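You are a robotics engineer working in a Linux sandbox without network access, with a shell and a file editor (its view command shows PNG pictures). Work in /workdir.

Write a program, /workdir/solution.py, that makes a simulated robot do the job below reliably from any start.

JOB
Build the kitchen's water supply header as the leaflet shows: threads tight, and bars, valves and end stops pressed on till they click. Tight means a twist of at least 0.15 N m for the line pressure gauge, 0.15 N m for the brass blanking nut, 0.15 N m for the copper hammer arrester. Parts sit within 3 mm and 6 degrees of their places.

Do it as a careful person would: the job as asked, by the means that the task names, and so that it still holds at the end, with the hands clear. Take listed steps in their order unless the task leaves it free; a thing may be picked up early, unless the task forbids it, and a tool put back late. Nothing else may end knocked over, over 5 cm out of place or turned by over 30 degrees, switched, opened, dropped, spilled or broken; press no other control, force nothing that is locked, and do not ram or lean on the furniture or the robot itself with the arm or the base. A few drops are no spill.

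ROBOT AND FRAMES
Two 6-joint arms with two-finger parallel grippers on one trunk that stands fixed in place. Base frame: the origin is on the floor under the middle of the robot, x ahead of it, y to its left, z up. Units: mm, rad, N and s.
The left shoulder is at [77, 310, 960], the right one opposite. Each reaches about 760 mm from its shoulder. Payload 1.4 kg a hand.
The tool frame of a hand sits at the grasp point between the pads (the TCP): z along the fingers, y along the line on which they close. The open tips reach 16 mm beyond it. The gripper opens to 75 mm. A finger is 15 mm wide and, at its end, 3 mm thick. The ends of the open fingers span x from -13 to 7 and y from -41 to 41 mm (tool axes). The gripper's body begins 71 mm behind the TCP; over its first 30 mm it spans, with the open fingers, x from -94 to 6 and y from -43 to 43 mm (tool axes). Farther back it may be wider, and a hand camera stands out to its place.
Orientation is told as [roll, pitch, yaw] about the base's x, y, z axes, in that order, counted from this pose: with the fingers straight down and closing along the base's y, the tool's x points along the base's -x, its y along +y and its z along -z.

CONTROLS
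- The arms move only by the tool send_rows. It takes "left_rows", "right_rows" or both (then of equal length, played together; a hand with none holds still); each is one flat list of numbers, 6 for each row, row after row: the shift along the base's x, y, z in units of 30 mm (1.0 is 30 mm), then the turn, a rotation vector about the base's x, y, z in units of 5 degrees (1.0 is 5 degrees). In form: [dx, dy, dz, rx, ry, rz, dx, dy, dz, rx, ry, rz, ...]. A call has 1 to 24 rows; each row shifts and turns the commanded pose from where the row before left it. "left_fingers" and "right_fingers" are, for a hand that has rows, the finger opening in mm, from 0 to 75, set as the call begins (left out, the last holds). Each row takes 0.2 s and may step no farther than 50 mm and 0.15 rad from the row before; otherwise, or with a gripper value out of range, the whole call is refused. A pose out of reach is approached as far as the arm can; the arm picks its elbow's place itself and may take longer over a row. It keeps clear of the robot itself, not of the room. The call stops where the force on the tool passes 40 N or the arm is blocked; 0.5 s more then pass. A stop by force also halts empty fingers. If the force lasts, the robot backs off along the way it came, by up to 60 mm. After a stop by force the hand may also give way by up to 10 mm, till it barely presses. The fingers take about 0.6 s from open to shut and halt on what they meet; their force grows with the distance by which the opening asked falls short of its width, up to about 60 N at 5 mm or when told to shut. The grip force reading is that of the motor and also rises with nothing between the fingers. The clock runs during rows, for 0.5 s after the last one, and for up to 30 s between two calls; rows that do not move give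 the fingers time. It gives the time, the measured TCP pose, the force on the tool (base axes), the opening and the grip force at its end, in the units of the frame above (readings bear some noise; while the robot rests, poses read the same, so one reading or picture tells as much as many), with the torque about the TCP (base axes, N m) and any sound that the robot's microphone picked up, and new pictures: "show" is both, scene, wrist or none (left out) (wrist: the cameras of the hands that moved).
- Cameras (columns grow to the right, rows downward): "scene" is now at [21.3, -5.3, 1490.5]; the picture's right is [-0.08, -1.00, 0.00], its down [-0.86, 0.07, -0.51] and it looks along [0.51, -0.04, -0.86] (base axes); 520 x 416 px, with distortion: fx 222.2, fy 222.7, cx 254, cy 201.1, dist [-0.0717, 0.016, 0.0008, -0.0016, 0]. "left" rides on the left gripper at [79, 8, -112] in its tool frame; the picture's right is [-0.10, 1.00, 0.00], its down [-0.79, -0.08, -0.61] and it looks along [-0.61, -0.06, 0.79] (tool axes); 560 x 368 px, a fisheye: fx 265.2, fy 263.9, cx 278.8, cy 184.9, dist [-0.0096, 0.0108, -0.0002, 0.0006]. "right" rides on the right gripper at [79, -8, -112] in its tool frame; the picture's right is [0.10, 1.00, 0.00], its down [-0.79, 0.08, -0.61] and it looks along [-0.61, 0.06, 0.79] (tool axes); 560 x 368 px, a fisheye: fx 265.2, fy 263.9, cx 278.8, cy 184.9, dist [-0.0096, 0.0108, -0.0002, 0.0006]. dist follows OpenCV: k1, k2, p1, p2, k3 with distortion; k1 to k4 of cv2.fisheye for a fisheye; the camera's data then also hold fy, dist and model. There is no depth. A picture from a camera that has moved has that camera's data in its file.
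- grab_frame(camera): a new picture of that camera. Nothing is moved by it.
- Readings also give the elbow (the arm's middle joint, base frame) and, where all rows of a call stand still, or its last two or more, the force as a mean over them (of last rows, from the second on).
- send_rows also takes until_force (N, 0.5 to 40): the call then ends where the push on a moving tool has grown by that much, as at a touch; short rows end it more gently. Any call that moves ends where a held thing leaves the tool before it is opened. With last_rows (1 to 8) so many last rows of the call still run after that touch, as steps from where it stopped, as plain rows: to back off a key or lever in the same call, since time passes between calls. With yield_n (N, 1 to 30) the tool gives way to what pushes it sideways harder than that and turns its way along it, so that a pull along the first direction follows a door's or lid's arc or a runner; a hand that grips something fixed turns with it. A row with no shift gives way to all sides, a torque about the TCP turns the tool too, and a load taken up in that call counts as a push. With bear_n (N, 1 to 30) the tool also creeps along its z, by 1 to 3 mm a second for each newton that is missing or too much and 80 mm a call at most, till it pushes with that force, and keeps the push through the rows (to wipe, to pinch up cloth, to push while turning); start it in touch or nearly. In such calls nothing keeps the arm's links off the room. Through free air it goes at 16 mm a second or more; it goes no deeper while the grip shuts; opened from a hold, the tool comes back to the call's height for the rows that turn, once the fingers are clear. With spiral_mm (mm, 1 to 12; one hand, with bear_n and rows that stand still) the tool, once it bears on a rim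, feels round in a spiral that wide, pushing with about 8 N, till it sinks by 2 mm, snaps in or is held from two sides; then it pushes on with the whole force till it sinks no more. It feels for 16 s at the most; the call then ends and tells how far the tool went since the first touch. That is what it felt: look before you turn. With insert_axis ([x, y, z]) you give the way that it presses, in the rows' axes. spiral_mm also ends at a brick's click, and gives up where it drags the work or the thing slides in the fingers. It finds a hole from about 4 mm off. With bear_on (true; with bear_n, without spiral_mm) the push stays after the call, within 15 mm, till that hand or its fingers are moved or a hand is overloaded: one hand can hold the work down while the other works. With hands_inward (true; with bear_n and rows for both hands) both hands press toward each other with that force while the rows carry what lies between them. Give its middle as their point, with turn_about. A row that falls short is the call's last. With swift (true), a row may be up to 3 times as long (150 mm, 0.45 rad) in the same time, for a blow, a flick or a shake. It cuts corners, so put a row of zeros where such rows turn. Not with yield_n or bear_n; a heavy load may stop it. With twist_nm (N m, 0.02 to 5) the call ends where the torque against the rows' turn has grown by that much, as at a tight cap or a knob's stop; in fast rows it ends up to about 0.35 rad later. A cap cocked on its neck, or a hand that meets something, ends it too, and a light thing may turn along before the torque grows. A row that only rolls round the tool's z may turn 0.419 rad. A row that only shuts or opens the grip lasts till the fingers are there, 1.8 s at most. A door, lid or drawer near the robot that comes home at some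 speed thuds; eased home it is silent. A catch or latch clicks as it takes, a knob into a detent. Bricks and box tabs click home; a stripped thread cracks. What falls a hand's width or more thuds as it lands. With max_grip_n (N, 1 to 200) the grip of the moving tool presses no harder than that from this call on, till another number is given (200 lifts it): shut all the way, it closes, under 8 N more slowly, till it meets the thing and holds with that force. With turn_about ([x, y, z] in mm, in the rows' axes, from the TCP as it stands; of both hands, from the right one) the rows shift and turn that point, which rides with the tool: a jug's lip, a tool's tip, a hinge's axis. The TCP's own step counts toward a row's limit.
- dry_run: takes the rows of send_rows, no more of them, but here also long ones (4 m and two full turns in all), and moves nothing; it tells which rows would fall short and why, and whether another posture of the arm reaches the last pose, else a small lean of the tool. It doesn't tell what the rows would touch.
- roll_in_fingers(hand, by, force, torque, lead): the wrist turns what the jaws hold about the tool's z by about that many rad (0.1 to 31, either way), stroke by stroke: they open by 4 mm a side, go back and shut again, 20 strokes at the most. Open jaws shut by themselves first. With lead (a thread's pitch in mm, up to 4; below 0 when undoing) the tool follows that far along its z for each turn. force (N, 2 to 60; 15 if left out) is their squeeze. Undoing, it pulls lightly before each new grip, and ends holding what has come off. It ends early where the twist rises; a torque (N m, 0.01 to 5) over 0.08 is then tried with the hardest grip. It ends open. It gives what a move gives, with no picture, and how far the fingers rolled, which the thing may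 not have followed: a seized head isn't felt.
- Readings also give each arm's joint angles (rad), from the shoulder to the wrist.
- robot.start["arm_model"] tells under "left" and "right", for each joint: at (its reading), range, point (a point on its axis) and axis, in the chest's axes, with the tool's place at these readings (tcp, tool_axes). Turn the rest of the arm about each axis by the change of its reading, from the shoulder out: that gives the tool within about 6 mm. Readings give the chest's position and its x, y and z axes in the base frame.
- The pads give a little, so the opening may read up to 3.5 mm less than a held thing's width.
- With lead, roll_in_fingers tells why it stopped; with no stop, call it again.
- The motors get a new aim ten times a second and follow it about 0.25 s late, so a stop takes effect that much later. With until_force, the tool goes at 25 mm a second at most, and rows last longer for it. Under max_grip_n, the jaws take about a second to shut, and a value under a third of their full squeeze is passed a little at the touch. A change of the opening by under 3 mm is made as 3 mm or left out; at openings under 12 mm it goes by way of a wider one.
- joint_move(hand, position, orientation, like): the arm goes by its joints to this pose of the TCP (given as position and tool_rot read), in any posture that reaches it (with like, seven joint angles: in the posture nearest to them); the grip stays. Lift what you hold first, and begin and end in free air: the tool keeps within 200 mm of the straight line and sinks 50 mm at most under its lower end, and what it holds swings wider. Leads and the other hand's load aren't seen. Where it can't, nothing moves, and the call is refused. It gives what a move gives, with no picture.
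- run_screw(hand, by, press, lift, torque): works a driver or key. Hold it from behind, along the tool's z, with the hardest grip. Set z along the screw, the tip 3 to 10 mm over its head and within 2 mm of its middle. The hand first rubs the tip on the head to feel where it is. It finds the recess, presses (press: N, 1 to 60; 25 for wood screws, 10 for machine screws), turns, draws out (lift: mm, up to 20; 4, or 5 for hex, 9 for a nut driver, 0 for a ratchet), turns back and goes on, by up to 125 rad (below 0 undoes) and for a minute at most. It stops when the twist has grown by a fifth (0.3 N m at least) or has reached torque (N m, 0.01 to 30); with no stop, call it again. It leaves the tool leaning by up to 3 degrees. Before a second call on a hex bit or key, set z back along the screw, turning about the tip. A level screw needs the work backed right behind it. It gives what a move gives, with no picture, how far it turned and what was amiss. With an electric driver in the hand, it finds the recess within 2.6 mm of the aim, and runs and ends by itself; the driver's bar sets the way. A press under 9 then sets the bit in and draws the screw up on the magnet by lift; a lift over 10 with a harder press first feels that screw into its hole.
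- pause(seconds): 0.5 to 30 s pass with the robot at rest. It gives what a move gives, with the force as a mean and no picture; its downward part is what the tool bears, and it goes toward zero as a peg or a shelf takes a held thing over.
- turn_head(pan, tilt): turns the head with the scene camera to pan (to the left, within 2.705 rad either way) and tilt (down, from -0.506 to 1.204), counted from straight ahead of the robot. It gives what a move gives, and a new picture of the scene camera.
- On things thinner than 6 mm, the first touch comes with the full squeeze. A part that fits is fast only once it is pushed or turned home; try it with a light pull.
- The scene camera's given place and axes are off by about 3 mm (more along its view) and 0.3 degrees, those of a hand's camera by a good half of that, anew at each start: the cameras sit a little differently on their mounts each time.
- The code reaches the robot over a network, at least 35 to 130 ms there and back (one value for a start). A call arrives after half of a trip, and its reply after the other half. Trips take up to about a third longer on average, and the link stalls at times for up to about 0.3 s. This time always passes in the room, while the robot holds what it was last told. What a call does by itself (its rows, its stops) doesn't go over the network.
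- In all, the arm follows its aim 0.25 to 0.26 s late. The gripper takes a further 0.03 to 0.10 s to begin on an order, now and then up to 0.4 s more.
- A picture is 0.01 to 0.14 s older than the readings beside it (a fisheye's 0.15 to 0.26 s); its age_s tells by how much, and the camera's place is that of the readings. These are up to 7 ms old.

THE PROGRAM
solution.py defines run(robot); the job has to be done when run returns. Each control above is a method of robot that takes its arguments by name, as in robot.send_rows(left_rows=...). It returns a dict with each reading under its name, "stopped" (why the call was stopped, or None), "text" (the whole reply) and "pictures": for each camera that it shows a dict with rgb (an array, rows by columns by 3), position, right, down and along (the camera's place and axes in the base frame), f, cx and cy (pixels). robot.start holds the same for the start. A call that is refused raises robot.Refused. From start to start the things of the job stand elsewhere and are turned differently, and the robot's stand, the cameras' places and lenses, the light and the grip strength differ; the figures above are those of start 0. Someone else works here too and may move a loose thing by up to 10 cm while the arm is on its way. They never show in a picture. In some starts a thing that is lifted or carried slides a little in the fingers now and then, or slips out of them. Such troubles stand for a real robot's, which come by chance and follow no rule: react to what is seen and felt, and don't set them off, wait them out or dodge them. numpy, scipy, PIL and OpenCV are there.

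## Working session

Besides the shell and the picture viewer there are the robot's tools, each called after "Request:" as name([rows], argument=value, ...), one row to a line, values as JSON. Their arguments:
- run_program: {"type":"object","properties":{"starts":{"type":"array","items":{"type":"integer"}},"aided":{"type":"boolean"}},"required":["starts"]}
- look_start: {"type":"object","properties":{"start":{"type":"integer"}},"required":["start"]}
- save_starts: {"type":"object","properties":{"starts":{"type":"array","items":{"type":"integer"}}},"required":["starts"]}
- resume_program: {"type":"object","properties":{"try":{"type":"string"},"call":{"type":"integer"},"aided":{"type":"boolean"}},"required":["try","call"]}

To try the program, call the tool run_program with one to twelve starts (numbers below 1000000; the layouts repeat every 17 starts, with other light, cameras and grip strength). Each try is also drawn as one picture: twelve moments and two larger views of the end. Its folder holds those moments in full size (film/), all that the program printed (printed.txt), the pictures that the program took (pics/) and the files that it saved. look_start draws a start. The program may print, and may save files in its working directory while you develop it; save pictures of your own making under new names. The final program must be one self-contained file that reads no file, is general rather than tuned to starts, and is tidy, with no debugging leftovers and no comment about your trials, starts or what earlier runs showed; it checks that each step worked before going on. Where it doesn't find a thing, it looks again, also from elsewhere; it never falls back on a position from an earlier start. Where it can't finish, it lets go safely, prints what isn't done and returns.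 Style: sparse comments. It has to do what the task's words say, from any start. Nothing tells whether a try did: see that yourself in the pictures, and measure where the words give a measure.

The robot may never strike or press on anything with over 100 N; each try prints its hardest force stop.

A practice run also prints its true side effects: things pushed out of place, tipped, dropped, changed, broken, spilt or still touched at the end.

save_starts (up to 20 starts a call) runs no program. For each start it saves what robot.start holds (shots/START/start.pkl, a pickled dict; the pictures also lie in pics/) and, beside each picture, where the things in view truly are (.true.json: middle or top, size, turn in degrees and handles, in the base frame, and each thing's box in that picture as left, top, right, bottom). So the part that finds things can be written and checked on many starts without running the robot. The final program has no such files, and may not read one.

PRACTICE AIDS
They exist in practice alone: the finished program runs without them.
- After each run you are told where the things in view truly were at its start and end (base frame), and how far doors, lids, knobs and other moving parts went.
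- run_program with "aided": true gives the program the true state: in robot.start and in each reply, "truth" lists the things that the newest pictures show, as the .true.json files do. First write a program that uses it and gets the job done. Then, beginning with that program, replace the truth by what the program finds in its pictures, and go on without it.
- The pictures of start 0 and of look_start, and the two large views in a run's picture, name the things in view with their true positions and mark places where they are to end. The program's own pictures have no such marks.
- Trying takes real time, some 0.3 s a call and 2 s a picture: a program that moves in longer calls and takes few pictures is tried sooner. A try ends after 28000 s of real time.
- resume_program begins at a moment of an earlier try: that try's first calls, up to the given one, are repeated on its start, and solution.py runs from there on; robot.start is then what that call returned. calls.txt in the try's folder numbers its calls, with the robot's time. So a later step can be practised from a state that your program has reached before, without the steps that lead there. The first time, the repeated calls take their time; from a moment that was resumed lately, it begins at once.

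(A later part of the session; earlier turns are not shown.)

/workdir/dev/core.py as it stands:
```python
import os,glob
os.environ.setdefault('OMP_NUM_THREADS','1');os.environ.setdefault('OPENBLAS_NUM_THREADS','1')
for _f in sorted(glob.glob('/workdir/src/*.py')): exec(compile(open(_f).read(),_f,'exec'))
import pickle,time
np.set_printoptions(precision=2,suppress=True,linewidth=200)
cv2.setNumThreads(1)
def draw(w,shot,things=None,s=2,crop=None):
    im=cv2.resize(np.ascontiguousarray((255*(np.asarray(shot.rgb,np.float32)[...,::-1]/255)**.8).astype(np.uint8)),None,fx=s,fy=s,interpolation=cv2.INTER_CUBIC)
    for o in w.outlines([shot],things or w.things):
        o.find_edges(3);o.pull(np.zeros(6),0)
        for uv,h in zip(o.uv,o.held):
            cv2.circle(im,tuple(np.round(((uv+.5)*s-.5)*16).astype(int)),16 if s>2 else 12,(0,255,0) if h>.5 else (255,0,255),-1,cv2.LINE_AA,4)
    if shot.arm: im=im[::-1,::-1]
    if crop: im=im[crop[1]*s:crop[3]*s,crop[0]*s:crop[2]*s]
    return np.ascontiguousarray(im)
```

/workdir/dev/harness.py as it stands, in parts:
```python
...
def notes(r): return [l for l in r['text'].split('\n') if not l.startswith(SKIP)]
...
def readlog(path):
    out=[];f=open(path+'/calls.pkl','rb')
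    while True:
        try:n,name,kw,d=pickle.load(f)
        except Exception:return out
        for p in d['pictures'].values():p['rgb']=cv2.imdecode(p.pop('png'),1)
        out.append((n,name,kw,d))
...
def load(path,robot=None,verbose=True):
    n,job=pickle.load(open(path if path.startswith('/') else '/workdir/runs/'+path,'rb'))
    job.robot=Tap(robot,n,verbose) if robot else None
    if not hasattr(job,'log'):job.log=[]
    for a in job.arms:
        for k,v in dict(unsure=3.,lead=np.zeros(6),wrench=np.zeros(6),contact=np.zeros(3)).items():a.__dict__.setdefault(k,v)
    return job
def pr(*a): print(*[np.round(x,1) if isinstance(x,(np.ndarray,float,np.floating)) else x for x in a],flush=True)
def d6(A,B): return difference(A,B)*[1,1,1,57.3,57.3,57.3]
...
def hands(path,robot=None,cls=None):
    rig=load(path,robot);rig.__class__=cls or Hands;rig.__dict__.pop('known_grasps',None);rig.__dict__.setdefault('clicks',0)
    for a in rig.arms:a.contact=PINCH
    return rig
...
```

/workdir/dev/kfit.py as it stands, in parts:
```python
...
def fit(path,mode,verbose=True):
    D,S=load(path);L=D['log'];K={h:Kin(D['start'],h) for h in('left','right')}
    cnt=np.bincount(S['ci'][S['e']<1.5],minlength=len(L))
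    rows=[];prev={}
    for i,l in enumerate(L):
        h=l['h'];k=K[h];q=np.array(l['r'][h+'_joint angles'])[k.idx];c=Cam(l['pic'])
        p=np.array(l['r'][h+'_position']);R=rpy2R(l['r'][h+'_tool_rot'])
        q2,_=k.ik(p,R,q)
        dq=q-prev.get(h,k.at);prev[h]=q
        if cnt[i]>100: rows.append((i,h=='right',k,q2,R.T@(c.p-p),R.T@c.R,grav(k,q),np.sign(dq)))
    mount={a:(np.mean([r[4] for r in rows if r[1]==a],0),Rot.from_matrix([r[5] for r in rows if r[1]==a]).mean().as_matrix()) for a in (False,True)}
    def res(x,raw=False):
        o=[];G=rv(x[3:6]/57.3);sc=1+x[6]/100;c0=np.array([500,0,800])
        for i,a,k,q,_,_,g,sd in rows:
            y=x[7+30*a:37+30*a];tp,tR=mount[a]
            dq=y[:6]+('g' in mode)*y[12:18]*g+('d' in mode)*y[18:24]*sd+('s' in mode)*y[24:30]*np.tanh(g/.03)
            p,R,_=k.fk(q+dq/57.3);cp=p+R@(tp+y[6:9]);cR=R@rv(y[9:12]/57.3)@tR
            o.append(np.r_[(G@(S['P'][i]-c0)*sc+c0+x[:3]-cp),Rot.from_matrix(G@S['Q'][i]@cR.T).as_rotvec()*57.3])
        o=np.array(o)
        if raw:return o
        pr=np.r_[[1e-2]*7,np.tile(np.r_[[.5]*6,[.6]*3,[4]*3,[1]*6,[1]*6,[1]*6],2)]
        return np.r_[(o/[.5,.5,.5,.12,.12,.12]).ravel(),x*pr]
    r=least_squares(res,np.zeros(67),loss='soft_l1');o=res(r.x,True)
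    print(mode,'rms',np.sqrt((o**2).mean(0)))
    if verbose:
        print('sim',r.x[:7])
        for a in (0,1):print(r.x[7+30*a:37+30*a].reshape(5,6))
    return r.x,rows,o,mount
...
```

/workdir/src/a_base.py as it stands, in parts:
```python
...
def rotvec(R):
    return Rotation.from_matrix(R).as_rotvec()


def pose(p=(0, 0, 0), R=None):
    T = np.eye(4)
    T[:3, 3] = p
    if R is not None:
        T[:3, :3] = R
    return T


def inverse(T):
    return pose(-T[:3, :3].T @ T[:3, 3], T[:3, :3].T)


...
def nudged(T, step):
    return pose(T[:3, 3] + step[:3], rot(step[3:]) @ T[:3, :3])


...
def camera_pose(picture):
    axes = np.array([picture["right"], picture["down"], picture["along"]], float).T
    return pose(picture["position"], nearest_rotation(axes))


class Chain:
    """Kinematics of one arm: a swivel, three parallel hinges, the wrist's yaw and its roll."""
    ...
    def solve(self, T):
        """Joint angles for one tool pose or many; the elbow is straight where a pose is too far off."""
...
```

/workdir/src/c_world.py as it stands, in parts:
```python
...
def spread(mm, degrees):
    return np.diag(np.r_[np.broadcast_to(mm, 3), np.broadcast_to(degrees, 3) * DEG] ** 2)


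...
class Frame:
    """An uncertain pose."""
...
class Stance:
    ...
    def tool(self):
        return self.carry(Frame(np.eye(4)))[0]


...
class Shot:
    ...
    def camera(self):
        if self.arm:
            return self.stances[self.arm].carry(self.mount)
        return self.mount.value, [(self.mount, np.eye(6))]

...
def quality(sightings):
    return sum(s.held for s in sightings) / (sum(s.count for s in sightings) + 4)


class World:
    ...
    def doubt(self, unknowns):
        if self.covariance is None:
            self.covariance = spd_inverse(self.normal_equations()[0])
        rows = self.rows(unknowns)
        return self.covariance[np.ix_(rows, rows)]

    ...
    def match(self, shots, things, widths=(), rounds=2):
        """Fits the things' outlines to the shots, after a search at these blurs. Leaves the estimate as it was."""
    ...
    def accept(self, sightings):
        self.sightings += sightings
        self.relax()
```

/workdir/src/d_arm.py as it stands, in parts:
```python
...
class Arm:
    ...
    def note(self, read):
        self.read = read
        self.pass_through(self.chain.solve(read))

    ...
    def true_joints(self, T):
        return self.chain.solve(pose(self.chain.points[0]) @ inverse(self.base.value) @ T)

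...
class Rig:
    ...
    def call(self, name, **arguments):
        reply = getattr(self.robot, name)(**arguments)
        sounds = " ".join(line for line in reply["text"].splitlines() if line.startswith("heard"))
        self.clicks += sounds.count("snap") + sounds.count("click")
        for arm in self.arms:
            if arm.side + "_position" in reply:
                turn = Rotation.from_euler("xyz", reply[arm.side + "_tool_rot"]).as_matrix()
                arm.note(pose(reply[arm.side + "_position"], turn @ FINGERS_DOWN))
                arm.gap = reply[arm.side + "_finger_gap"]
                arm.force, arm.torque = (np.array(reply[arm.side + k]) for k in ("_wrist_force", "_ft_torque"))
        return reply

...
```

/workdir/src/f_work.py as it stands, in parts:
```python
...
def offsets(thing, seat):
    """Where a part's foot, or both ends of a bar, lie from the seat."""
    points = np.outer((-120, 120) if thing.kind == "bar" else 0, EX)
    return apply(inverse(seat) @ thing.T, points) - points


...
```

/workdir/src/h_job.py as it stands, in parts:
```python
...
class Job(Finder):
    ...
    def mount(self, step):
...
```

```bash
cd /workdir/runs; cut -c1-200 025_start74/log.txt | tail -30; cat 025_start74/printed.txt | tail -20
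```

```text
  #88 t=192.2 lower red bar 1 [-0.9  2.3  3.   0.5  0.9 -0.1]
  #89 t=194.2 press red bar 4 [ 2.8 -0.9  0.8] [ 1.  -0.4  1.9 -0.1 -0.   0.3]
  #90 t=195.6 press red bar 9 [ 2.3 -1.5  7.1] [ 1.  -1.   1.6 -0.3 -0.3  0.1]
  #91 t=196.9 press red bar 14 [ 2.6 -1.  11. ] [ 0.6 -0.2  1.  -0.2 -0.4  0.1]
  #92 t=198.3 press red bar 19 [ 1.  -1.5 15.9] [ 0.4 -0.4  1.2 -0.2 -0.1  0.1]
  #93  ['heard: snap']
  #93 t=199.8 press red bar 24 [ 2.2 -0.8 20.1] [-0.8  0.4 -1.3  0.1  0.2 -0. ]
  #97 look red bar q 66 doubt 1.5 [637.9  -0.5 765.8] [ -0.5   0.8 -90.3]
  #97 t=203.9 check red bar [-0.2 -0.2  0.1 -0.2 -0.8 -0.4] [-0.8  0.1 -0.1]
== checkpoint 00 at call 97 t=203.9
   cpu 62
LEG blue bar right True 15.6 h [30.  0. 41.] from (70, 38) to (-40, 30) [538.4  -0.4 765.9]
  #100 look blue bar q 72 doubt 4 [ 551.1 -420.7  753.3] [ 6.9 -2.4 20.6]
!! #100 t=212.0 Trouble("the right arm can't reach [ 572. -427.  836.]")
the right arm can't reach [ 572. -427.  836.]
LEG blue bar left True inf h [-30.   0.  41.] from (21, 4, 6) to (-90, 0) [538.4  -0.4 765.9]
!! #100 t=212.0 Trouble('there is no way to take the blue bar')
there is no way to take the blue bar
LEG blue bar left True inf h [-30.   0.  41.] from (21, 4, 6) to (-90, 0) [538.4  -0.4 765.9]
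!! #100 t=212.0 Trouble('there is no way to take the blue bar')
there is no way to take the blue bar
LEG blue bar left True inf h [-30.   0.  41.] from (21, 4, 6) to (-90, 0) [538.4  -0.4 765.9]
!! #100 t=212.0 Trouble('there is no way to take the blue bar')
there is no way to take the blue bar
LEG blue bar left True inf h [-30.   0.  41.] from (21, 4, 6) to (-90, 0) [538.4  -0.4 765.9]
!! #100 t=212.0 Trouble('there is no way to take the blue bar')
there is no way to take the blue bar
LEG blue bar left True inf h [-30.   0.  41.] from (21, 4, 6) to (-90, 0) [538.4  -0.4 765.9]
!! #100 t=212.0 Trouble('there is no way to take the blue bar')
there is no way to take the blue bar
#100 the right arm can't reach [ 572. -427.  836.]
#100 there is no way to take the blue bar
#100 there is no way to take the blue bar
#100 there is no way to take the blue bar
#100 there is no way to take the blue bar
#100 there is no way to take the blue bar
GAVE UP the blue bar won't go on
DONE 1 of 20 cpu 63 real 378 MB 340
```

```bash
cd /workdir/runs; cut -c1-200 025_start74/log.txt | head -20; ls 025_start74 | head -40; cd ..; python3 - <<'E'
import json,glob
for s in (5,6):
    d=json.load(open(glob.glob(f'shots/{s}/pics/*scene*.true.json')[0]))
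    for t in (d if isinstance(d,list) else d.get('things',d)):
        if 'bar' in str(t.get('name')): print(s,t)
E
```

```text
  #3 t=5.0 flat board [71, 15]
  #3 t=5.0 flat tray [69, 31, 21]
  #3 t=5.0 flat tray [18, 53, 14]
board 73; tray 75; red bar 68; arrester 69; stop 54; stop 65; stop 64; stop 64; stop 67; tray 68; blue bar 15; red valve 7; blue valve 68; blue valve 70; red valve 69; blue valve 72; red pipe 56; blue
  #55 t=117.5 examine gauge [411.3 177.1 739.7] [0. 0. 1.] 13 78 54 0
  #60 t=133.6 examine red valve [ 329.7 -328.6  745.2] [0.9 0.2 0.3] 6 73 103 0
  #65 t=151.9 examine nut [432.   70.5 739.5] [-0.  0.  1.] 7 60 43 7
== checkpoint stock at call 65 t=151.9
   cpu 60
LEG red bar left True 0.4 h [-30.   0.  41.] from (64, 45) to (-20, 45) [638.4  -0.7 765.9]
  #68 look red bar q 69 doubt 1.0 [535.8 405.4 750. ] [-0.5 -0.  -5.7]
  #75 look red bar q 59 doubt 1 [638.2  -3.7 796.2] [  1.1  -0.2 -91.4] inhand [-30.    1.   39.3] (70, 44)
  #79 look red bar q 60 doubt 1 [637.5   4.9 769.1] [ -0.    1.1 -90.5] inhand [-30.3  -0.   39.3] (71, 44)
  #79 t=182.4 lower red bar 0 [-1.   5.7  3.2  0.7  0.7 -0.3]
  #88 look red bar q 60 doubt 1 [637.5   1.5 768.9] [ -0.3   1.1 -90.3] inhand [-30.6  -0.9  39.4] (72, 45)
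  #88 t=192.2 lower red bar 1 [-0.9  2.3  3.   0.5  0.9 -0.1]
  #89 t=194.2 press red bar 4 [ 2.8 -0.9  0.8] [ 1.  -0.4  1.9 -0.1 -0.   0.3]
  #90 t=195.6 press red bar 9 [ 2.3 -1.5  7.1] [ 1.  -1.   1.6 -0.3 -0.3  0.1]
  #91 t=196.9 press red bar 14 [ 2.6 -1.  11. ] [ 0.6 -0.2  1.  -0.2 -0.4  0.1]
  #92 t=198.3 press red bar 19 [ 1.  -1.5 15.9] [ 0.4 -0.4  1.2 -0.2 -0.1  0.1]
calls.pkl
calls.txt
ck_00.pkl
ck_stock.pkl
film
film.png
log.txt
ov_0068_left.jpg
ov_0075_left.jpg
ov_0079_left.jpg
ov_0088_left.jpg
ov_0097_left.jpg
ov_0100_right.jpg
pics
printed.txt
solution.py
5 {'name': 'red header bar', 'centre': [494.0, 473.0, 773.0], 'size': [292.0, 28.0, 46.0], 'yaw': 2.0, 'tilt': 0, 'foot_top_z': [750.0, 796.0], 'box': [89, 160, 125, 241]}
5 {'name': 'blue header bar', 'centre': [474.0, -358.0, 770.0], 'size': [292.0, 28.0, 46.0], 'yaw': -10.0, 'tilt': 9, 'foot_top_z': [740.0, 801.0], 'box': [367, 173, 383, 256]}
6 {'name': 'red header bar', 'centre': [524.0, 406.0, 773.0], 'size': [292.0, 28.0, 46.0], 'yaw': -6.0, 'tilt': 0, 'foot_top_z': [750.0, 796.0], 'box': [107, 183, 140, 256]}
6 {'name': 'blue header bar', 'centre': [531.0, -436.0, 771.0], 'size': [292.0, 28.0, 46.0], 'yaw': 19.0, 'tilt': 8, 'foot_top_z': [739.0, 803.0], 'box': [323, 167, 375, 228]}
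```

View /workdir/runs/025_start74/ov_0100_right.jpg

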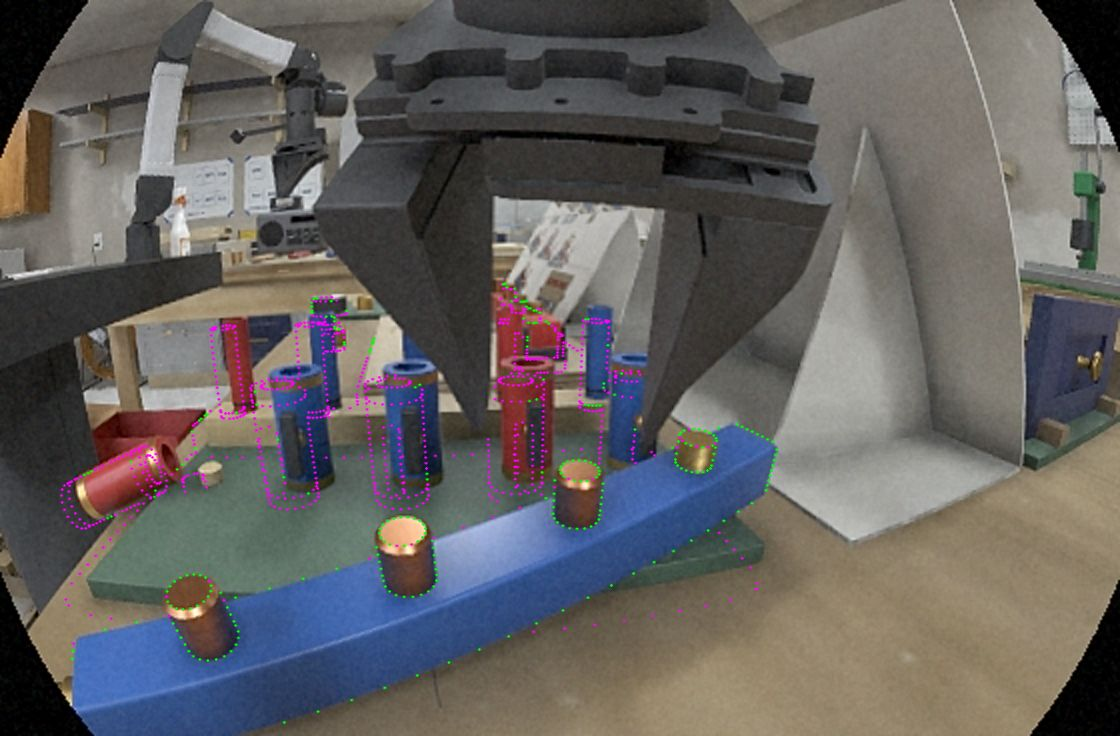

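```bash
cd /workdir; cat > dev/t6.py <<'E'
from harness import *
def replay(run,ck,lo,hi):
    job=hands(f'{run}/ck_{ck}.pkl',None,Job);n0=pickle.load(open(f'/workdir/runs/{run}/ck_{ck}.pkl','rb'))[0]
    f=open(f'/workdir/runs/{run}/calls.pkl','rb');aim={a.side:a.aim for a in job.arms}
    for a in job.arms: pr(a.side,'offsets',a.offsets.value/DEG,'low',a.chain.low/DEG,'high',a.chain.high/DEG)
    while True:
        try:n,name,kw,d=pickle.load(f)
        except EOFError:break
        if n<=n0:continue
        if n>hi:break
        for a in job.arms:
            if a.side+'_rows' in kw:
                for r in np.reshape(kw[a.side+'_rows'],(-1,6)):aim[a.side]=nudged(aim[a.side],r*np.r_[[30]*3,[5*DEG]*3])
                rd=pose(d[a.side+'_position'],Rotation.from_euler('xyz',d[a.side+'_tool_rot']).as_matrix()@FINGERS_DOWN)
                if n>=lo:
                    pr(n,a.side,d6(aim[a.side],rd),(a.chain.solve(aim[a.side])-a.chain.solve(rd))/DEG,'F',np.array(d[a.side+'_wrist_force']),'q',a.chain.solve(rd)/DEG,d['stopped'] and 'STOP')
                    print(d[a.side+'_joint angles'],notes(d))
                if d['stopped']:aim[a.side]=rd
    return job
job=replay('025_start74','00',98,100)
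E
cd dev; python3 t6.py; cat ../runs/025_start74/calls.txt | tail -5
```

```text
left offsets [-0.2  0.4 -0.8  0.7 -0.9 -5.9] low [-148.  -88.    2.  -88.    2. -118.] high [173. 118. 175.  88. 178. 118.]
right offsets [-0.1  0.2 -2.7  6.1 -0.1 -2.3] low [-148.  -88.    2.  -88.    2. -118.] high [173. 118. 175.  88. 178. 118.]
98 left [-3.1 -0.8 -2.2 -0.4 -0.1 -0.3] [-0.4 -0.6  1.1 -0.4 -0.4 -0.6] F [ 1.7  0.2 -1.9] q [-33.3   5.1 101.3  69.3  88.7 -27.4] None
[-0.583, 0.089, 0.0, 1.768, 1.208, 1.546, -0.478] []
99 right [-1.4  4.9 -3.2  0.1  0.3  0.4] [ 0.4 -1.5  3.7 -1.9 -0.   0. ] F [-3.5  0.9 -0.5] q [-22.5  71.7  26.1  81.7  52.  -90.4] None
[-0.391, 1.244, 0.0, 0.471, 1.417, 0.908, -1.576] []
96 203.9 s send_rows
97 204.0 s grab_frame
98 209.0 s send_rows
99 212.0 s send_rows
100 212.1 s grab_frame
```

View /workdir/runs/025_start74/film.png

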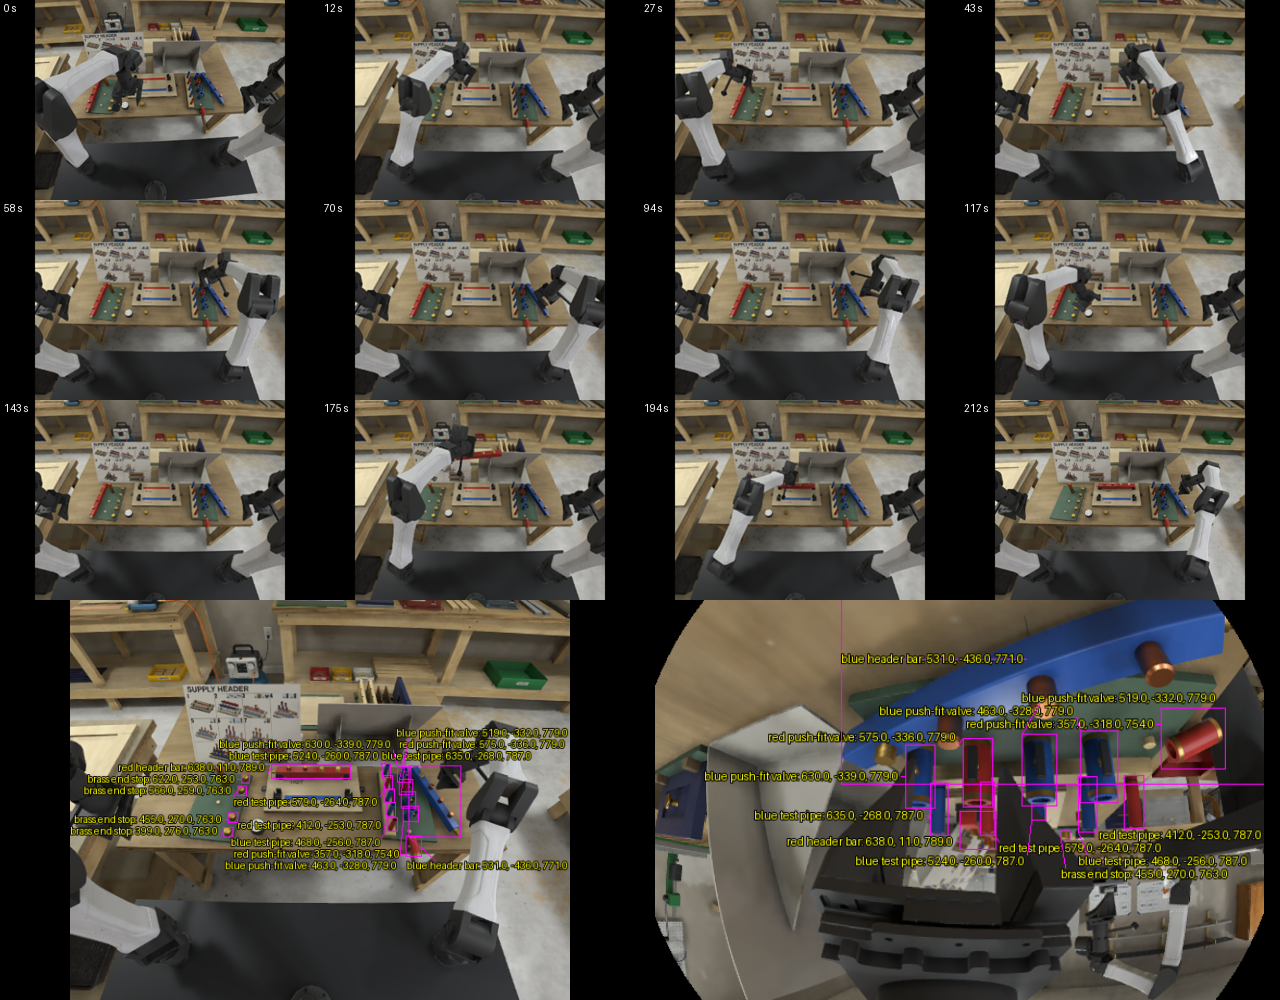

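```bash
cd /workdir/dev; cat >> t6.py <<'E'
L=readlog('../runs/025_start74')
a=job.right
for n,name,kw,d in L:
    if n in(99,100):
        print(n,name,{k:v for k,v in d.items() if k not in('pictures','text')})
        if n==99: print(np.round(np.reshape(kw['right_rows'],(-1,6))*[30,30,30,5,5,5],1))
        for c,p in d['pictures'].items():
            T=camera_pose(p)@inverse(a.given_mount);pr(c,T[:3,3],a.chain.solve(T)/DEG,p['age_s'])
E
python3 t6.py
```

```text
left offsets [-0.2  0.4 -0.8  0.7 -0.9 -5.9] low [-148.  -88.    2.  -88.    2. -118.] high [173. 118. 175.  88. 178. 118.]
right offsets [-0.1  0.2 -2.7  6.1 -0.1 -2.3] low [-148.  -88.    2.  -88.    2. -118.] high [173. 118. 175.  88. 178. 118.]
98 left [-3.1 -0.8 -2.2 -0.4 -0.1 -0.3] [-0.4 -0.6  1.1 -0.4 -0.4 -0.6] F [ 1.7  0.2 -1.9] q [-33.3   5.1 101.3  69.3  88.7 -27.4] None
[-0.583, 0.089, 0.0, 1.768, 1.208, 1.546, -0.478] []
99 right [-1.4  4.9 -3.2  0.1  0.3  0.4] [ 0.4 -1.5  3.7 -1.9 -0.   0. ] F [-3.5  0.9 -0.5] q [-22.5  71.7  26.1  81.7  52.  -90.4] None
[-0.391, 1.244, 0.0, 0.471, 1.417, 0.908, -1.576] []
99 send_rows {'stopped': None, 'time': 212.0, 'left_position': [280.2, 464.8, 968.2], 'left_tool_rot': [0.014, -0.078, 0.105], 'left_wrist_force': [1.4, 0.3, 0.8], 'left_ft_torque': [0.05, 0.03, 0.0], 'left_finger_gap': 45.0, 'left_finger_force': 0.0, 'left_joint angles': [-0.585, 0.089, 0.0, 1.768, 1.208, 1.546, -0.478], 'left_elbow': [96.0, 323.9, 1223.0], 'right_position': [569.9, -437.4, 836.7], 'right_tool_rot': [-0.016, -0.663, 1.194], 'right_wrist_force': [-3.5, 0.9, -0.5], 'right_ft_torque': [-0.01, 0.0, -0.04], 'right_finger_gap': 45.0, 'right_finger_force': 0.0, 'right_joint angles': [-0.391, 1.244, 0.0, 0.471, 1.417, 0.908, -1.576], 'right_elbow': [310.2, -402.9, 1045.0], "right joints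 allow a turn about the tool's z of": [0.0, -0.349], 'chest position': [0.0, 0.2, 960.0], 'chest axes': [[1.0, 0.0, 0.0], [0.0, 1.0, 0.0], [0.0, 0.0, 1.0]], 'head pan, tilt': [0.0, 0.951]}
[[ 32.8  -4.8  -4.3   2.7  -0.8   7.3]
 [ 31.1  -4.1  -4.    2.3  -1.5   7. ]
 [ 31.   -2.3  -6.8   2.2  -1.8   6.9]
 [ 30.5  -0.3  -9.4   2.1  -2.    6.8]
 [ 29.6   1.9 -11.9   2.1  -2.3   6.7]
 [ 28.3   4.1 -14.1   2.1  -2.6   6.5]
 [ 26.7   6.4 -16.    2.   -2.8   6.3]
 [ 24.7   8.6 -17.6   2.   -3.1   6.2]
 [ 22.3  10.8 -18.9   2.   -3.3   6. ]
 [ 19.6  12.8 -19.8   2.   -3.5   5.8]
 [  9.9   8.2 -11.6   1.2  -2.1   3.2]
 [  0.    0.    0.    0.    0.    0. ]]
100 grab_frame {'stopped': None, 'taken': ''}
right [ 569.7 -436.9  837. ] [-22.4  70.9  27.6  80.8  51.9 -90.3] 0.2
```

```bash
cd /workdir/dev; cat > t7.py <<'E'
from harness import *
job=hands('025_start74/ck_00.pkl',None,Job)
L=readlog('../runs/025_start74');w=job.world
a=job.right
for n,name,kw,d in L:
    if n in(98,99):
        for b in job.arms:
            if b.side+'_rows' in kw:
                for r in np.reshape(kw[b.side+'_rows'],(-1,6)):b.aim=nudged(b.aim,r*np.r_[[30]*3,[5*DEG]*3])
            b.note(pose(d[b.side+'_position'],Rotation.from_euler('xyz',d[b.side+'_tool_rot']).as_matrix()@FINGERS_DOWN));b.gap=d[b.side+'_finger_gap']
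    if n==100:
        p=d['pictures']['right'];a.note(camera_pose(p)@inverse(a.given_mount))
        shot=Shot(p,a.mount,a,{b:b.stance for b in job.arms})
C0=shot.camera()[0]
m=w.add(Frame(C0.copy()),spread(8,2))
s2=Shot(p,m,None,{b:b.stance for b in job.arms})
near=[t for t in w.things if norm(t.p-a.T[:3,3])<300 and t.name!='blue bar']
S=w.match([s2],near,(6,3,1.5));print(quality(S));w.accept(S)
pr('camera moved',d6(m.value,C0))
for t in w.things: pr(t.name,t.p,rotvec(t.T[:3,:3])/DEG)
s2.arm=None
cv2.imwrite('../v/a.png',draw(w,s2)[::-1,::-1])
pr(np.sqrt(np.diag(w.doubt([a.offsets])))/DEG, a.base.value[:3,3],rotvec(a.base.value[:3,:3])/DEG)
E
python3 t7.py
```

```text
0.6778950984038653
camera moved [-10.1  -8.5  -5.4  -0.1   0.9  -0.9]
board [588.7   0.  757.5] [ 0.  -0.  -0.1]
tray [518.5 337.  749.1] [-0.1  0.  -5.9]
red bar [638.2   0.2 765.8] [ -0.5   0.8 -90.2]
arrester [601.9 326.6 750. ] [ 0.1  0.  23.5]
stop [399.7 276.6 749.6] [-0.1  0.  -6.5]
stop [455.2 270.9 749.8] [-0.1  0.  -7.2]
stop [511.1 265.2 749.6] [-0.1 -0.  -4.4]
stop [566.9 259.4 749.6] [-0.1 -0.  -4.4]
stop [622.8 253.9 749.6] [-0.  -0.  -6.7]
tray [ 519.1 -328.1  748.5] [-0.  0. -4.]
blue valve [ 463.6 -322.2  748.9] [ -0.   -0.1 -93.8]
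blue valve [ 519.5 -326.1  748.7] [ -0.   -0.  -93.8]
red valve [ 575.5 -330.   748.5] [ -0.1  -0.  -92.6]
blue valve [ 631.4 -334.   748.5] [ -0.    0.  -93.6]
red pipe [ 412.2 -252.2  748.7] [0.1 0.  3.8]
blue pipe [ 468.  -256.2  748.9] [ 0.  -0.  -5.6]
blue pipe [ 524.  -260.   748.5] [0.1 0.1 2.3]
red pipe [ 580.1 -264.   748.4] [ 0.   0.2 -3.6]
blue pipe [ 636.  -268.   748.2] [-0.1  0.   1.9]
blue bar [ 542.3 -428.2  751.2] [ 7.7 -2.9 19.6]
gauge [411.4 177.7 739.7] [ 0.   0.4 34.6]
red valve [ 330.  -328.3  745.6] [39.7 66.6 68.8]
nut [432.3  70.9 739.5] [-0.2 -0.4  5.5]
[0.3 0.1 0.1 0.1 0.1 0.2] [  72.4 -299.3  906.1] [-0.1 -0.8 -0. ]
```

View /workdir/v/a.png

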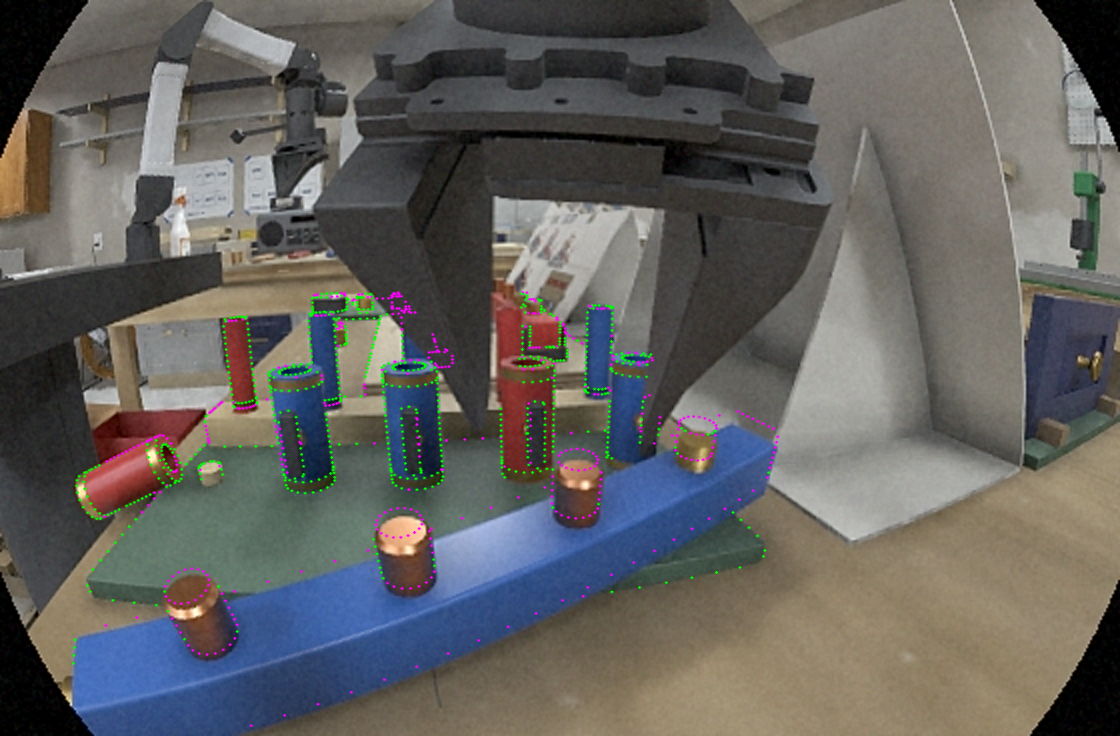

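```bash
cd /workdir/dev; cat >> t7.py <<'E'
T1=m.value@inverse(a.mount.value);T0=C0@inverse(a.mount.value)
pr('joints',(a.true_joints(T1)-a.true_joints(T0))/DEG,a.true_joints(T0)/DEG,d6(T1,T0))
pr(a.chain.points,a.chain.tool[:3,3])
for n,name,kw,d in L:
    if name=='send_rows' and 'right_rows' in kw:
        rd=pose(d['right_position'],Rotation.from_euler('xyz',d['right_tool_rot']).as_matrix()@FINGERS_DOWN)
        pr(n,a.chain.solve(rd)/DEG,(np.array(d['right_joint angles'])[Chain.JOINTS]-a.chain.solve(rd))/DEG)
E
python3 t7.py | tail -32
```

```text
blue bar [ 542.3 -428.2  751.2] [ 7.7 -2.9 19.6]
gauge [411.4 177.7 739.7] [ 0.   0.4 34.6]
red valve [ 330.  -328.3  745.6] [39.7 66.6 68.8]
nut [432.3  70.9 739.5] [-0.2 -0.4  5.5]
[0.3 0.1 0.1 0.1 0.1 0.2] [  72.4 -299.3  906.1] [-0.1 -0.8 -0. ]
joints [-1.2 -2.   5.4 -2.3  0.5 -0.4] [-22.7  71.1  26.5  86.2  51.9 -92.6] [-8.8 -9.1 -6.2 -0.1  0.9 -0.9]
[[  60.  -299.8  919.1]
 [  80.  -299.8  960. ]
 [ 344.  -299.8  960. ]
 [ 404.  -299.8  715. ]
 [ 443.5 -299.8  641. ]
 [ 404.  -299.8  605.7]] [ 360.1 -299.8  474.7]
2 [-33.7   4.6 101.8  68.8  87.  -33.6] [ 0.  -0.1  0.   0.1  0.1  0. ]
25 [24.2 58.3 28.  76.  88.4 -5.7] [-0.1 -0.1  0.1 -0.1 -0.   0. ]
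27 [ 20.2  50.6  56.   32.9  67.2 -25.5] [ 0.   0.2 -0.3  0.1 -0.1 -0. ]
29 [ 26.9  54.4  54.4  29.4 110.7  27. ] [-0.   0.1 -0.1  0.1 -0.  -0. ]
31 [30.7 57.9 48.8 39.3 92.8  7.6] [-0.   0.2 -0.4  0.3  0.   0. ]
33 [ 27.3  32.5  85.1  54.2  88.1 -15.3] [ 0.  -0.  -0.   0.   0.1 -0.1]
35 [ -6.4  32.1  86.5  28.2  69.9 -28.5] [-0.   0.  -0.1  0.1  0.1  0.1]
37 [ -4.4  32.3  84.1  32.3 102.3  24.3] [0.  0.1 0.  0.  0.1 0.1]
39 [-7.1 31.1 82.8 57.7 89.4 -4.8] [ 0.  -0.  -0.   0.   0.   0.1]
41 [ -1.   19.7 104.3  52.8  89.8  25.9] [ 0.1  0.1 -0.1  0.  -0.   0.1]
43 [-16.1  25.4  95.9  52.1  86.8 -43.6] [ 0.  -0.1  0.1 -0.   0.  -0. ]
45 [-35.    3.4 102.9  66.1  87.7 -32.5] [0.  0.  0.1 0.  0.1 0. ]
46 [ -9.5  61.8  37.   77.3  90.3 -57.3] [-0.  -0.1  0.3 -0.2 -0.  -0.1]
48 [-18.   49.3  58.2  72.5  99.4 110.2] [ 0.1  0.1 -0.2  0.2  0.   0.1]
49 [-18.3  48.6  59.1  72.1  99.5 114.1] [ 0.  -0.   0.1 -0.   0.  -0. ]
51 [-34.7   2.9 104.   65.5  87.7 -32.4] [-0.  -0.   0.1 -0.   0.   0.1]
57 [ -3.6  21.6 108.2  47.   89.9  -1.6] [ 0.   0.  -0.   0.1 -0.  -0.1]
59 [ -3.4   9.7 120.4  51.3 104.7 109.3] [ 0.1  0.  -0.   0.1 -0.   0. ]
61 [-34.8   3.3 103.8  65.2  87.6 -32.1] [ 0.1 -0.1  0.  -0.  -0.  -0.1]
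99 [-22.5  71.7  26.1  81.7  52.  -90.4] [ 0.1 -0.5  0.9 -0.5  0.   0.1]
```

```bash
cd /workdir/runs/025_start74; ls film pics | tail -40; cat pics/$(ls pics | grep json | tail -1)
```

```text
041_right.json
041_right.png
044_right.json
044_right.png
046_right.json
046_right.png
049_right.json
049_right.png
051_right.json
051_right.png
054_right.json
054_right.png
058_right.json
058_right.png
062_right.json
062_right.png
066_left.json
066_left.png
069_left.json
069_left.png
073_right.json
073_right.png
075_right.json
075_right.png
079_left.json
079_left.png
082_left.json
082_left.png
086_left.json
086_left.png
094_left.json
094_left.png
098_left.json
098_left.png
108_left.json
108_left.png
118_left.json
118_left.png
122_right.json
122_right.png
{"position": [527.2, -561.6, 876.8], "right": [-0.9497, 0.3049, -0.0718], "down": [0.0097, 0.2579, 0.9662], "along": [0.3131, 0.9169, -0.2479], "f": 265.2, "cx": 278.8, "cy": 184.9, "fy": 263.9, "dist": [-0.0096, 0.0108, -0.0002, 0.0006], "model": "fisheye", "age_s": 0.172}
```

```bash
cd /workdir/runs/025_start74; ls film; python3 - <<'E'
import cv2,numpy as np
f=cv2.imread('film.png');print(f.shape)
a=f[600:1000,655:1263];b=cv2.imread('pics/122_right.png');b=cv2.resize(b,(608,400))
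cv2.imwrite('/workdir/v/a.png',np.vstack([np.hstack([a,b]),np.hstack([cv2.addWeighted(a,.5,b,.5,0),b*0])]))
E
```

```text
00_0s.png
01_12s.png
02_27s.png
03_43s.png
04_58s.png
05_70s.png
06_94s.png
07_117s.png
08_143s.png
09_175s.png
10_194s.png
11_212s.png
(1000, 1280, 3)
```

View /workdir/v/a.png

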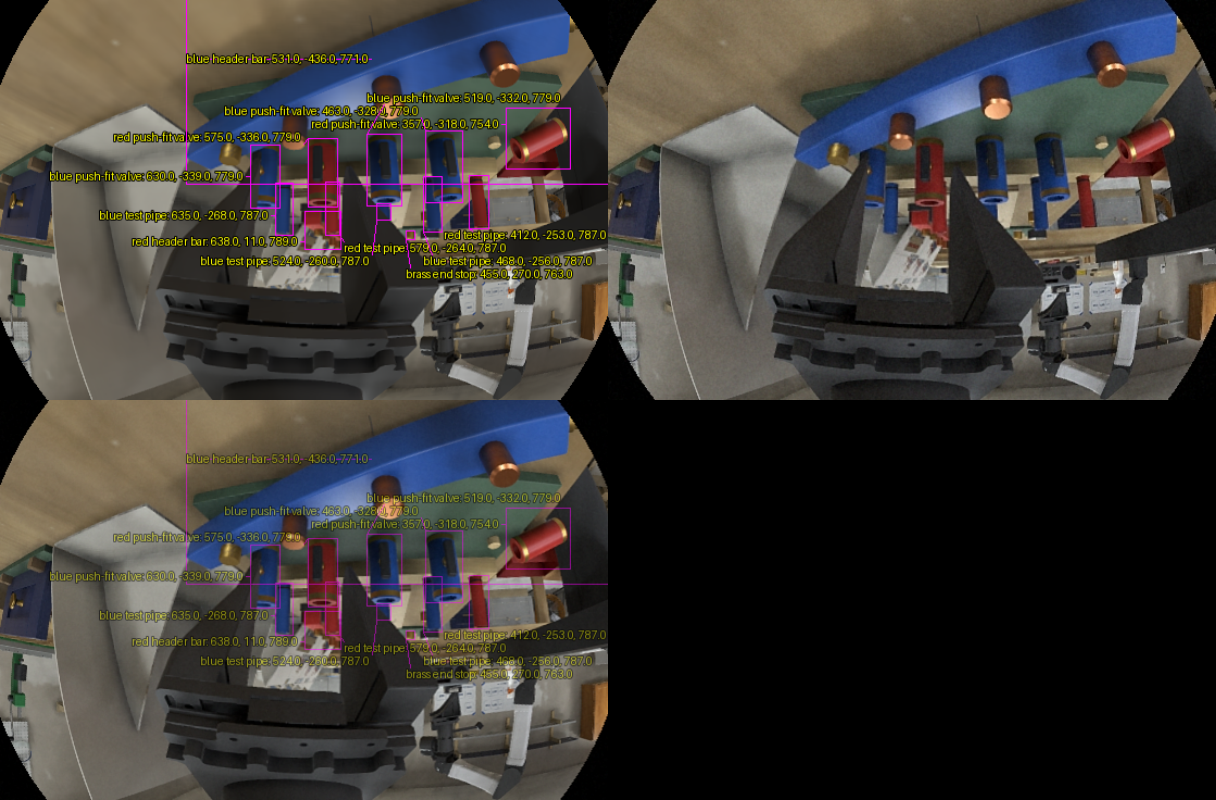

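```bash
cd /workdir/dev; cat > t8.py <<'E'
from harness import *
for f in sorted(glob.glob('/workdir/runs/02[2-5]*/ck_stock.pkl')+glob.glob('/workdir/runs/02[2-5]*/ck_found.pkl')+['/workdir/runs/025_start69/ck_14.pkl']):
    try:job=hands(f,None,Job)
    except Exception as e: print(f,e);continue
    for a in job.arms:
        pr(f[14:25],a.side,a.offsets.value/DEG,a.base.value[:3,3]-a.chain.points[0],rotvec(a.base.value[:3,:3])/DEG,d6(a.mount.value,a.given_mount),'|',a.chain.points[0],np.round(np.diff(a.chain.points,axis=0)[:,[0,2]].ravel(),1),(a.chain.tool[:3,3]-a.chain.points[5]))
E
python3 t8.py
```

```text
022_start40 left [-0.1  0.4 -0.7  0.7 -0.8 -5.6] [ 3.4 -2.5 -2.5] [ 0.1 -0.8  0. ] [ 1.   1.5 -3.8  0.  -0.1 -0. ] | [ 60.1 300.  919.1] [  20.    40.9  264.    -0.    60.  -245.    39.6  -74.1  -39.6  -35.2] [ -44.    0. -131.]
022_start40 right [-0.4 -0.  -3.   6.5 -0.5 -2.3] [ 12.1   0.6 -13.9] [-0.5 -0.8  0. ] [ 4.5  0.6  3.2 -0.2 -0.1 -0. ] | [  60.1 -300.   919.1] [  20.    40.9  264.     0.    60.  -245.1   39.5  -74.   -39.5  -35.3] [ -44.1    0.  -130.9]
022_start43 left [-0.4  0.5 -0.9  2.5 -0.2  2.8] [ 3.6  3.5 -5.1] [ 0.1 -0.9  0. ] [ 1.8 -0.6 -0.7  0.  -0.1  0. ] | [ 60.  300.1 919.1] [  20.    40.9  264.     0.    60.1 -245.    39.5  -74.   -39.5  -35.3] [ -44.    0. -131.]
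022_start43 right [-0.1 -0.5  0.7 -2.6 -2.3 -1.9] [-6.4 -1.7 -1.2] [-0.2 -0.6  0. ] [-1.9 -1.   1.8  0.  -0.   0. ] | [  60.  -299.9  919.1] [  20.    40.9  264.     0.    60.  -245.    39.5  -74.   -39.5  -35.4] [ -44.    0. -131.]
022_start46 left [-0.1 -0.1 -0.2  2.1 -0.9  0.5] [ 8.4  2.  -4.2] [ 0.1 -0.6  0. ] [-2.2  0.9 -0.6 -0.1 -0.1 -0. ] | [ 60.  300.  918.9] [  20.    40.9  264.     0.    60.  -244.9   39.5  -74.   -39.5  -35.3] [ -43.9    0.  -131. ]
022_start46 right [ 0.  -0.  -0.6  0.6  0.9 -3.3] [ 1.   3.7 -5.2] [-0.1 -0.8  0. ] [ 0.9  2.2 -1.4 -0.  -0.1 -0.1] | [  60.  -300.   918.9] [  20.    40.9  264.    -0.    60.  -245.    39.5  -74.   -39.5  -35.3] [ -44.     0.  -130.9]
022_start48 left [ 0.1  0.2  0.3 -0.6 -0.2  3.8] [ 4.1  4.2 -1.1] [-0.  -1.1 -0. ] [-0.5  1.4 -0.4  0.   0.1 -0. ] | [ 60.  300.  919.2] [  20.    40.9  264.     0.    60.  -245.    39.5  -74.   -39.5  -35.3] [ -44.    0. -131.]
022_start48 right [-0.1  0.8 -2.4  6.  -1.5 -3.4] [ 14.1  -1.9 -12.4] [ 0.1 -0.7 -0. ] [-2.2 -1.3 -2.   0.  -0.1  0. ] | [  60.  -300.   919.2] [  20.    40.9  264.    -0.    60.  -245.1   39.5  -73.9  -39.5  -35.4] [ -44.1    0.  -131. ]
024_start50 left [ 0.3  0.4 -0.3 -0.6  1.5  0.5] [ 0.2 -2.1 -2.2] [-0. -1. -0.] [-4.   0.7 -0.2  0.   0.  -0. ] | [ 60.  300.1 919.2] [  19.9   40.9  264.    -0.    60.  -245.    39.6  -74.   -39.6  -35.3] [ -44.    0. -131.]
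024_start50 right [ 0.6  0.1 -0.4  0.8  1.9 -3.6] [ 5.3  2.6 -3.8] [ 0.2 -0.8  0. ] [-0.3 -0.8 -2.9 -0.  -0.1  0. ] | [  60.  -299.9  919.2] [  20.    40.9  264.    -0.    60.  -245.    39.5  -73.9  -39.5  -35.4] [ -44.    0. -131.]
024_start52 left [-0.   0.3 -0.1 -3.1 -0.  -2. ] [-12.9  -2.5  -0.3] [ 0.1 -1.   0. ] [-2.1  0.7 -0.9  0.1 -0.2 -0. ] | [ 60.  299.9 919. ] [  20.    40.9  264.    -0.    60.  -245.    39.5  -74.   -39.5  -35.3] [ -44.    0. -131.]
024_start52 right [ 0.2 -0.4  0.5  1.9 -0.2  2.4] [ 9.8 -4.2 -3.6] [-0.4 -0.8  0. ] [ 0.8 -0.1  0.6 -0.  -0.2  0. ] | [  60.  -300.1  919. ] [  20.    40.9  264.    -0.    60.  -245.    39.5  -73.9  -39.5  -35.4] [ -43.9    0.  -131. ]
024_start57 left [-0.2  0.3 -0.9  0.8 -0.8 -5.9] [ 1.1 -2.5 -3.6] [ 0.2 -0.8  0. ] [ 1.4 -0.2 -3.8 -0.1  0.1  0. ] | [ 60.  299.8 919.1] [  20.    40.9  264.     0.    60.1 -245.    39.4  -74.   -39.4  -35.3] [ -44.1    0.  -131. ]
024_start57 right [-0.2  0.  -2.6  6.2 -0.2 -2.1] [ 11.    0.4 -13.2] [-0.2 -0.8  0. ] [ 2.3 -0.2 -0.7 -0.3  0.1 -0. ] | [  60.  -300.2  919.1] [  20.    40.9  264.     0.    60.  -245.1   39.5  -74.   -39.5  -35.3] [ -44.    0. -131.]
024_start63 left [-0.3 -0.1 -0.8  2.7 -0.7  0.1] [ 9.9  0.9 -5.8] [ 0.1 -0.4  0. ] [-1.4  1.5 -2.4  0.  -0.2 -0. ] | [ 59.9 300.  919.2] [  20.    40.9  264.    -0.1   60.  -244.9   39.5  -74.   -39.5  -35.3] [ -44.    0. -131.]
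024_start63 right [ 0.1 -0.2 -0.4  0.6  0.8 -3.2] [ 4.7  3.5 -4.9] [-0.2 -0.6  0. ] [ 3.8 -0.8 -4.8  0.   0.1 -0. ] | [  59.9 -300.   919.2] [  20.    40.9  264.     0.1   60.  -245.    39.5  -74.   -39.5  -35.3] [ -43.9    0.  -131. ]
025_start67 left [ 0.3  0.4 -0.5 -0.5  1.5  0.6] [-0.4 -2.9 -1.9] [-0.1 -0.9 -0. ] [ 1.5  2.4 -2.4  0.1  0.  -0.1] | [ 60.1 300.  919.2] [  20.    40.9  264.    -0.1   60.  -244.9   39.5  -74.   -39.5  -35.3] [ -43.9    0.  -131. ]
025_start67 right [ 0.6 -0.1 -0.7  1.3  1.9 -3.5] [ 5.5  2.4 -7.4] [ 0.1 -0.8  0. ] [ 1.  -1.7 -5.  -0.  -0.   0. ] | [  60.1 -300.   919.2] [  19.9   40.9  264.    -0.1   60.  -245.    39.6  -74.   -39.6  -35.4] [ -44.1    0.  -130.9]
025_start69 left [ 0.1  0.6 -0.4 -2.9 -0.1 -2. ] [-12.6   0.2   0.5] [ 0. -1.  0.] [-3.1 -0.2  1.8  0.2 -0.   0. ] | [ 60.  300.1 919. ] [  20.    40.9  264.     0.    60.  -245.    39.6  -73.9  -39.6  -35.4] [ -43.9    0.  -131. ]
025_start69 right [ 0.1 -0.1  0.3  2.  -0.   2.3] [ 9.4 -1.8 -2.5] [-0.2 -0.8 -0. ] [ 0.9  0.4 -3.1 -0.2  0.  -0. ] | [  60.  -299.9  919. ] [  20.    40.9  264.    -0.1   60.  -245.    39.5  -74.1  -39.5  -35.2] [ -44.1    0.  -131. ]
025_start69 left [ 0.1  0.4 -0.1 -3.1 -0.  -2. ] [-11.9   0.1  -0.7] [ 0. -1. -0.] [-3.3  0.1  0.3  0.2 -0.   0. ] | [ 60.  300.1 919. ] [  20.    40.9  264.     0.    60.  -245.    39.6  -73.9  -39.6  -35.4] [ -43.9    0.  -131. ]
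025_start69 right [ 0.1 -0.   0.4  1.9 -0.   2.3] [ 9.5 -1.9 -3.2] [-0.2 -0.9  0. ] [ 0.4  0.3 -3.8 -0.2 -0.   0. ] | [  60.  -299.9  919. ] [  20.    40.9  264.    -0.1   60.  -245.    39.5  -74.1  -39.5  -35.2] [ -44.1    0.  -131. ]
025_start74 left [-0.2  0.3 -0.3  0.3 -0.9 -5.8] [ 2.3 -2.  -2.1] [ 0.1 -0.8  0. ] [-1.3  0.4 -1.2  0.   0.1  0. ] | [ 60.  300.2 919.1] [  20.1   40.9  264.     0.1   60.  -245.    39.5  -73.9  -39.5  -35.4] [ -44.    0. -131.]
025_start74 right [-0.1  0.2 -2.7  6.1 -0.1 -2.3] [ 11.8   0.5 -13.3] [-0.1 -0.8 -0. ] [ 2.1  0.6 -0.7 -0.2  0.2 -0. ] | [  60.  -299.8  919.1] [  20.    40.9  264.     0.    60.  -245.    39.5  -74.1  -39.5  -35.2] [ -43.9    0.  -131.1]
025_start80 left [-0.1 -0.3 -0.8  2.8 -0.8  0.4] [ 8.6  5.2 -7.6] [ 0.1 -0.5  0. ] [-2.9  0.  -0.4  0.1  0.  -0. ] | [ 60.  300.1 919.1] [  20.    40.9  264.    -0.    59.9 -245.    39.5  -74.   -39.5  -35.3] [ -44.    0. -131.]
025_start80 right [-0.1 -0.1 -0.9  1.1  0.9 -3.1] [-0.1  7.5 -5.9] [-0.  -0.7 -0. ] [ 1.   0.3 -1.  -0.1 -0.  -0. ] | [  60.  -299.9  919.1] [  20.    40.9  264.     0.1   60.  -245.1   39.4  -74.   -39.4  -35.3] [ -44.    0. -131.]
```

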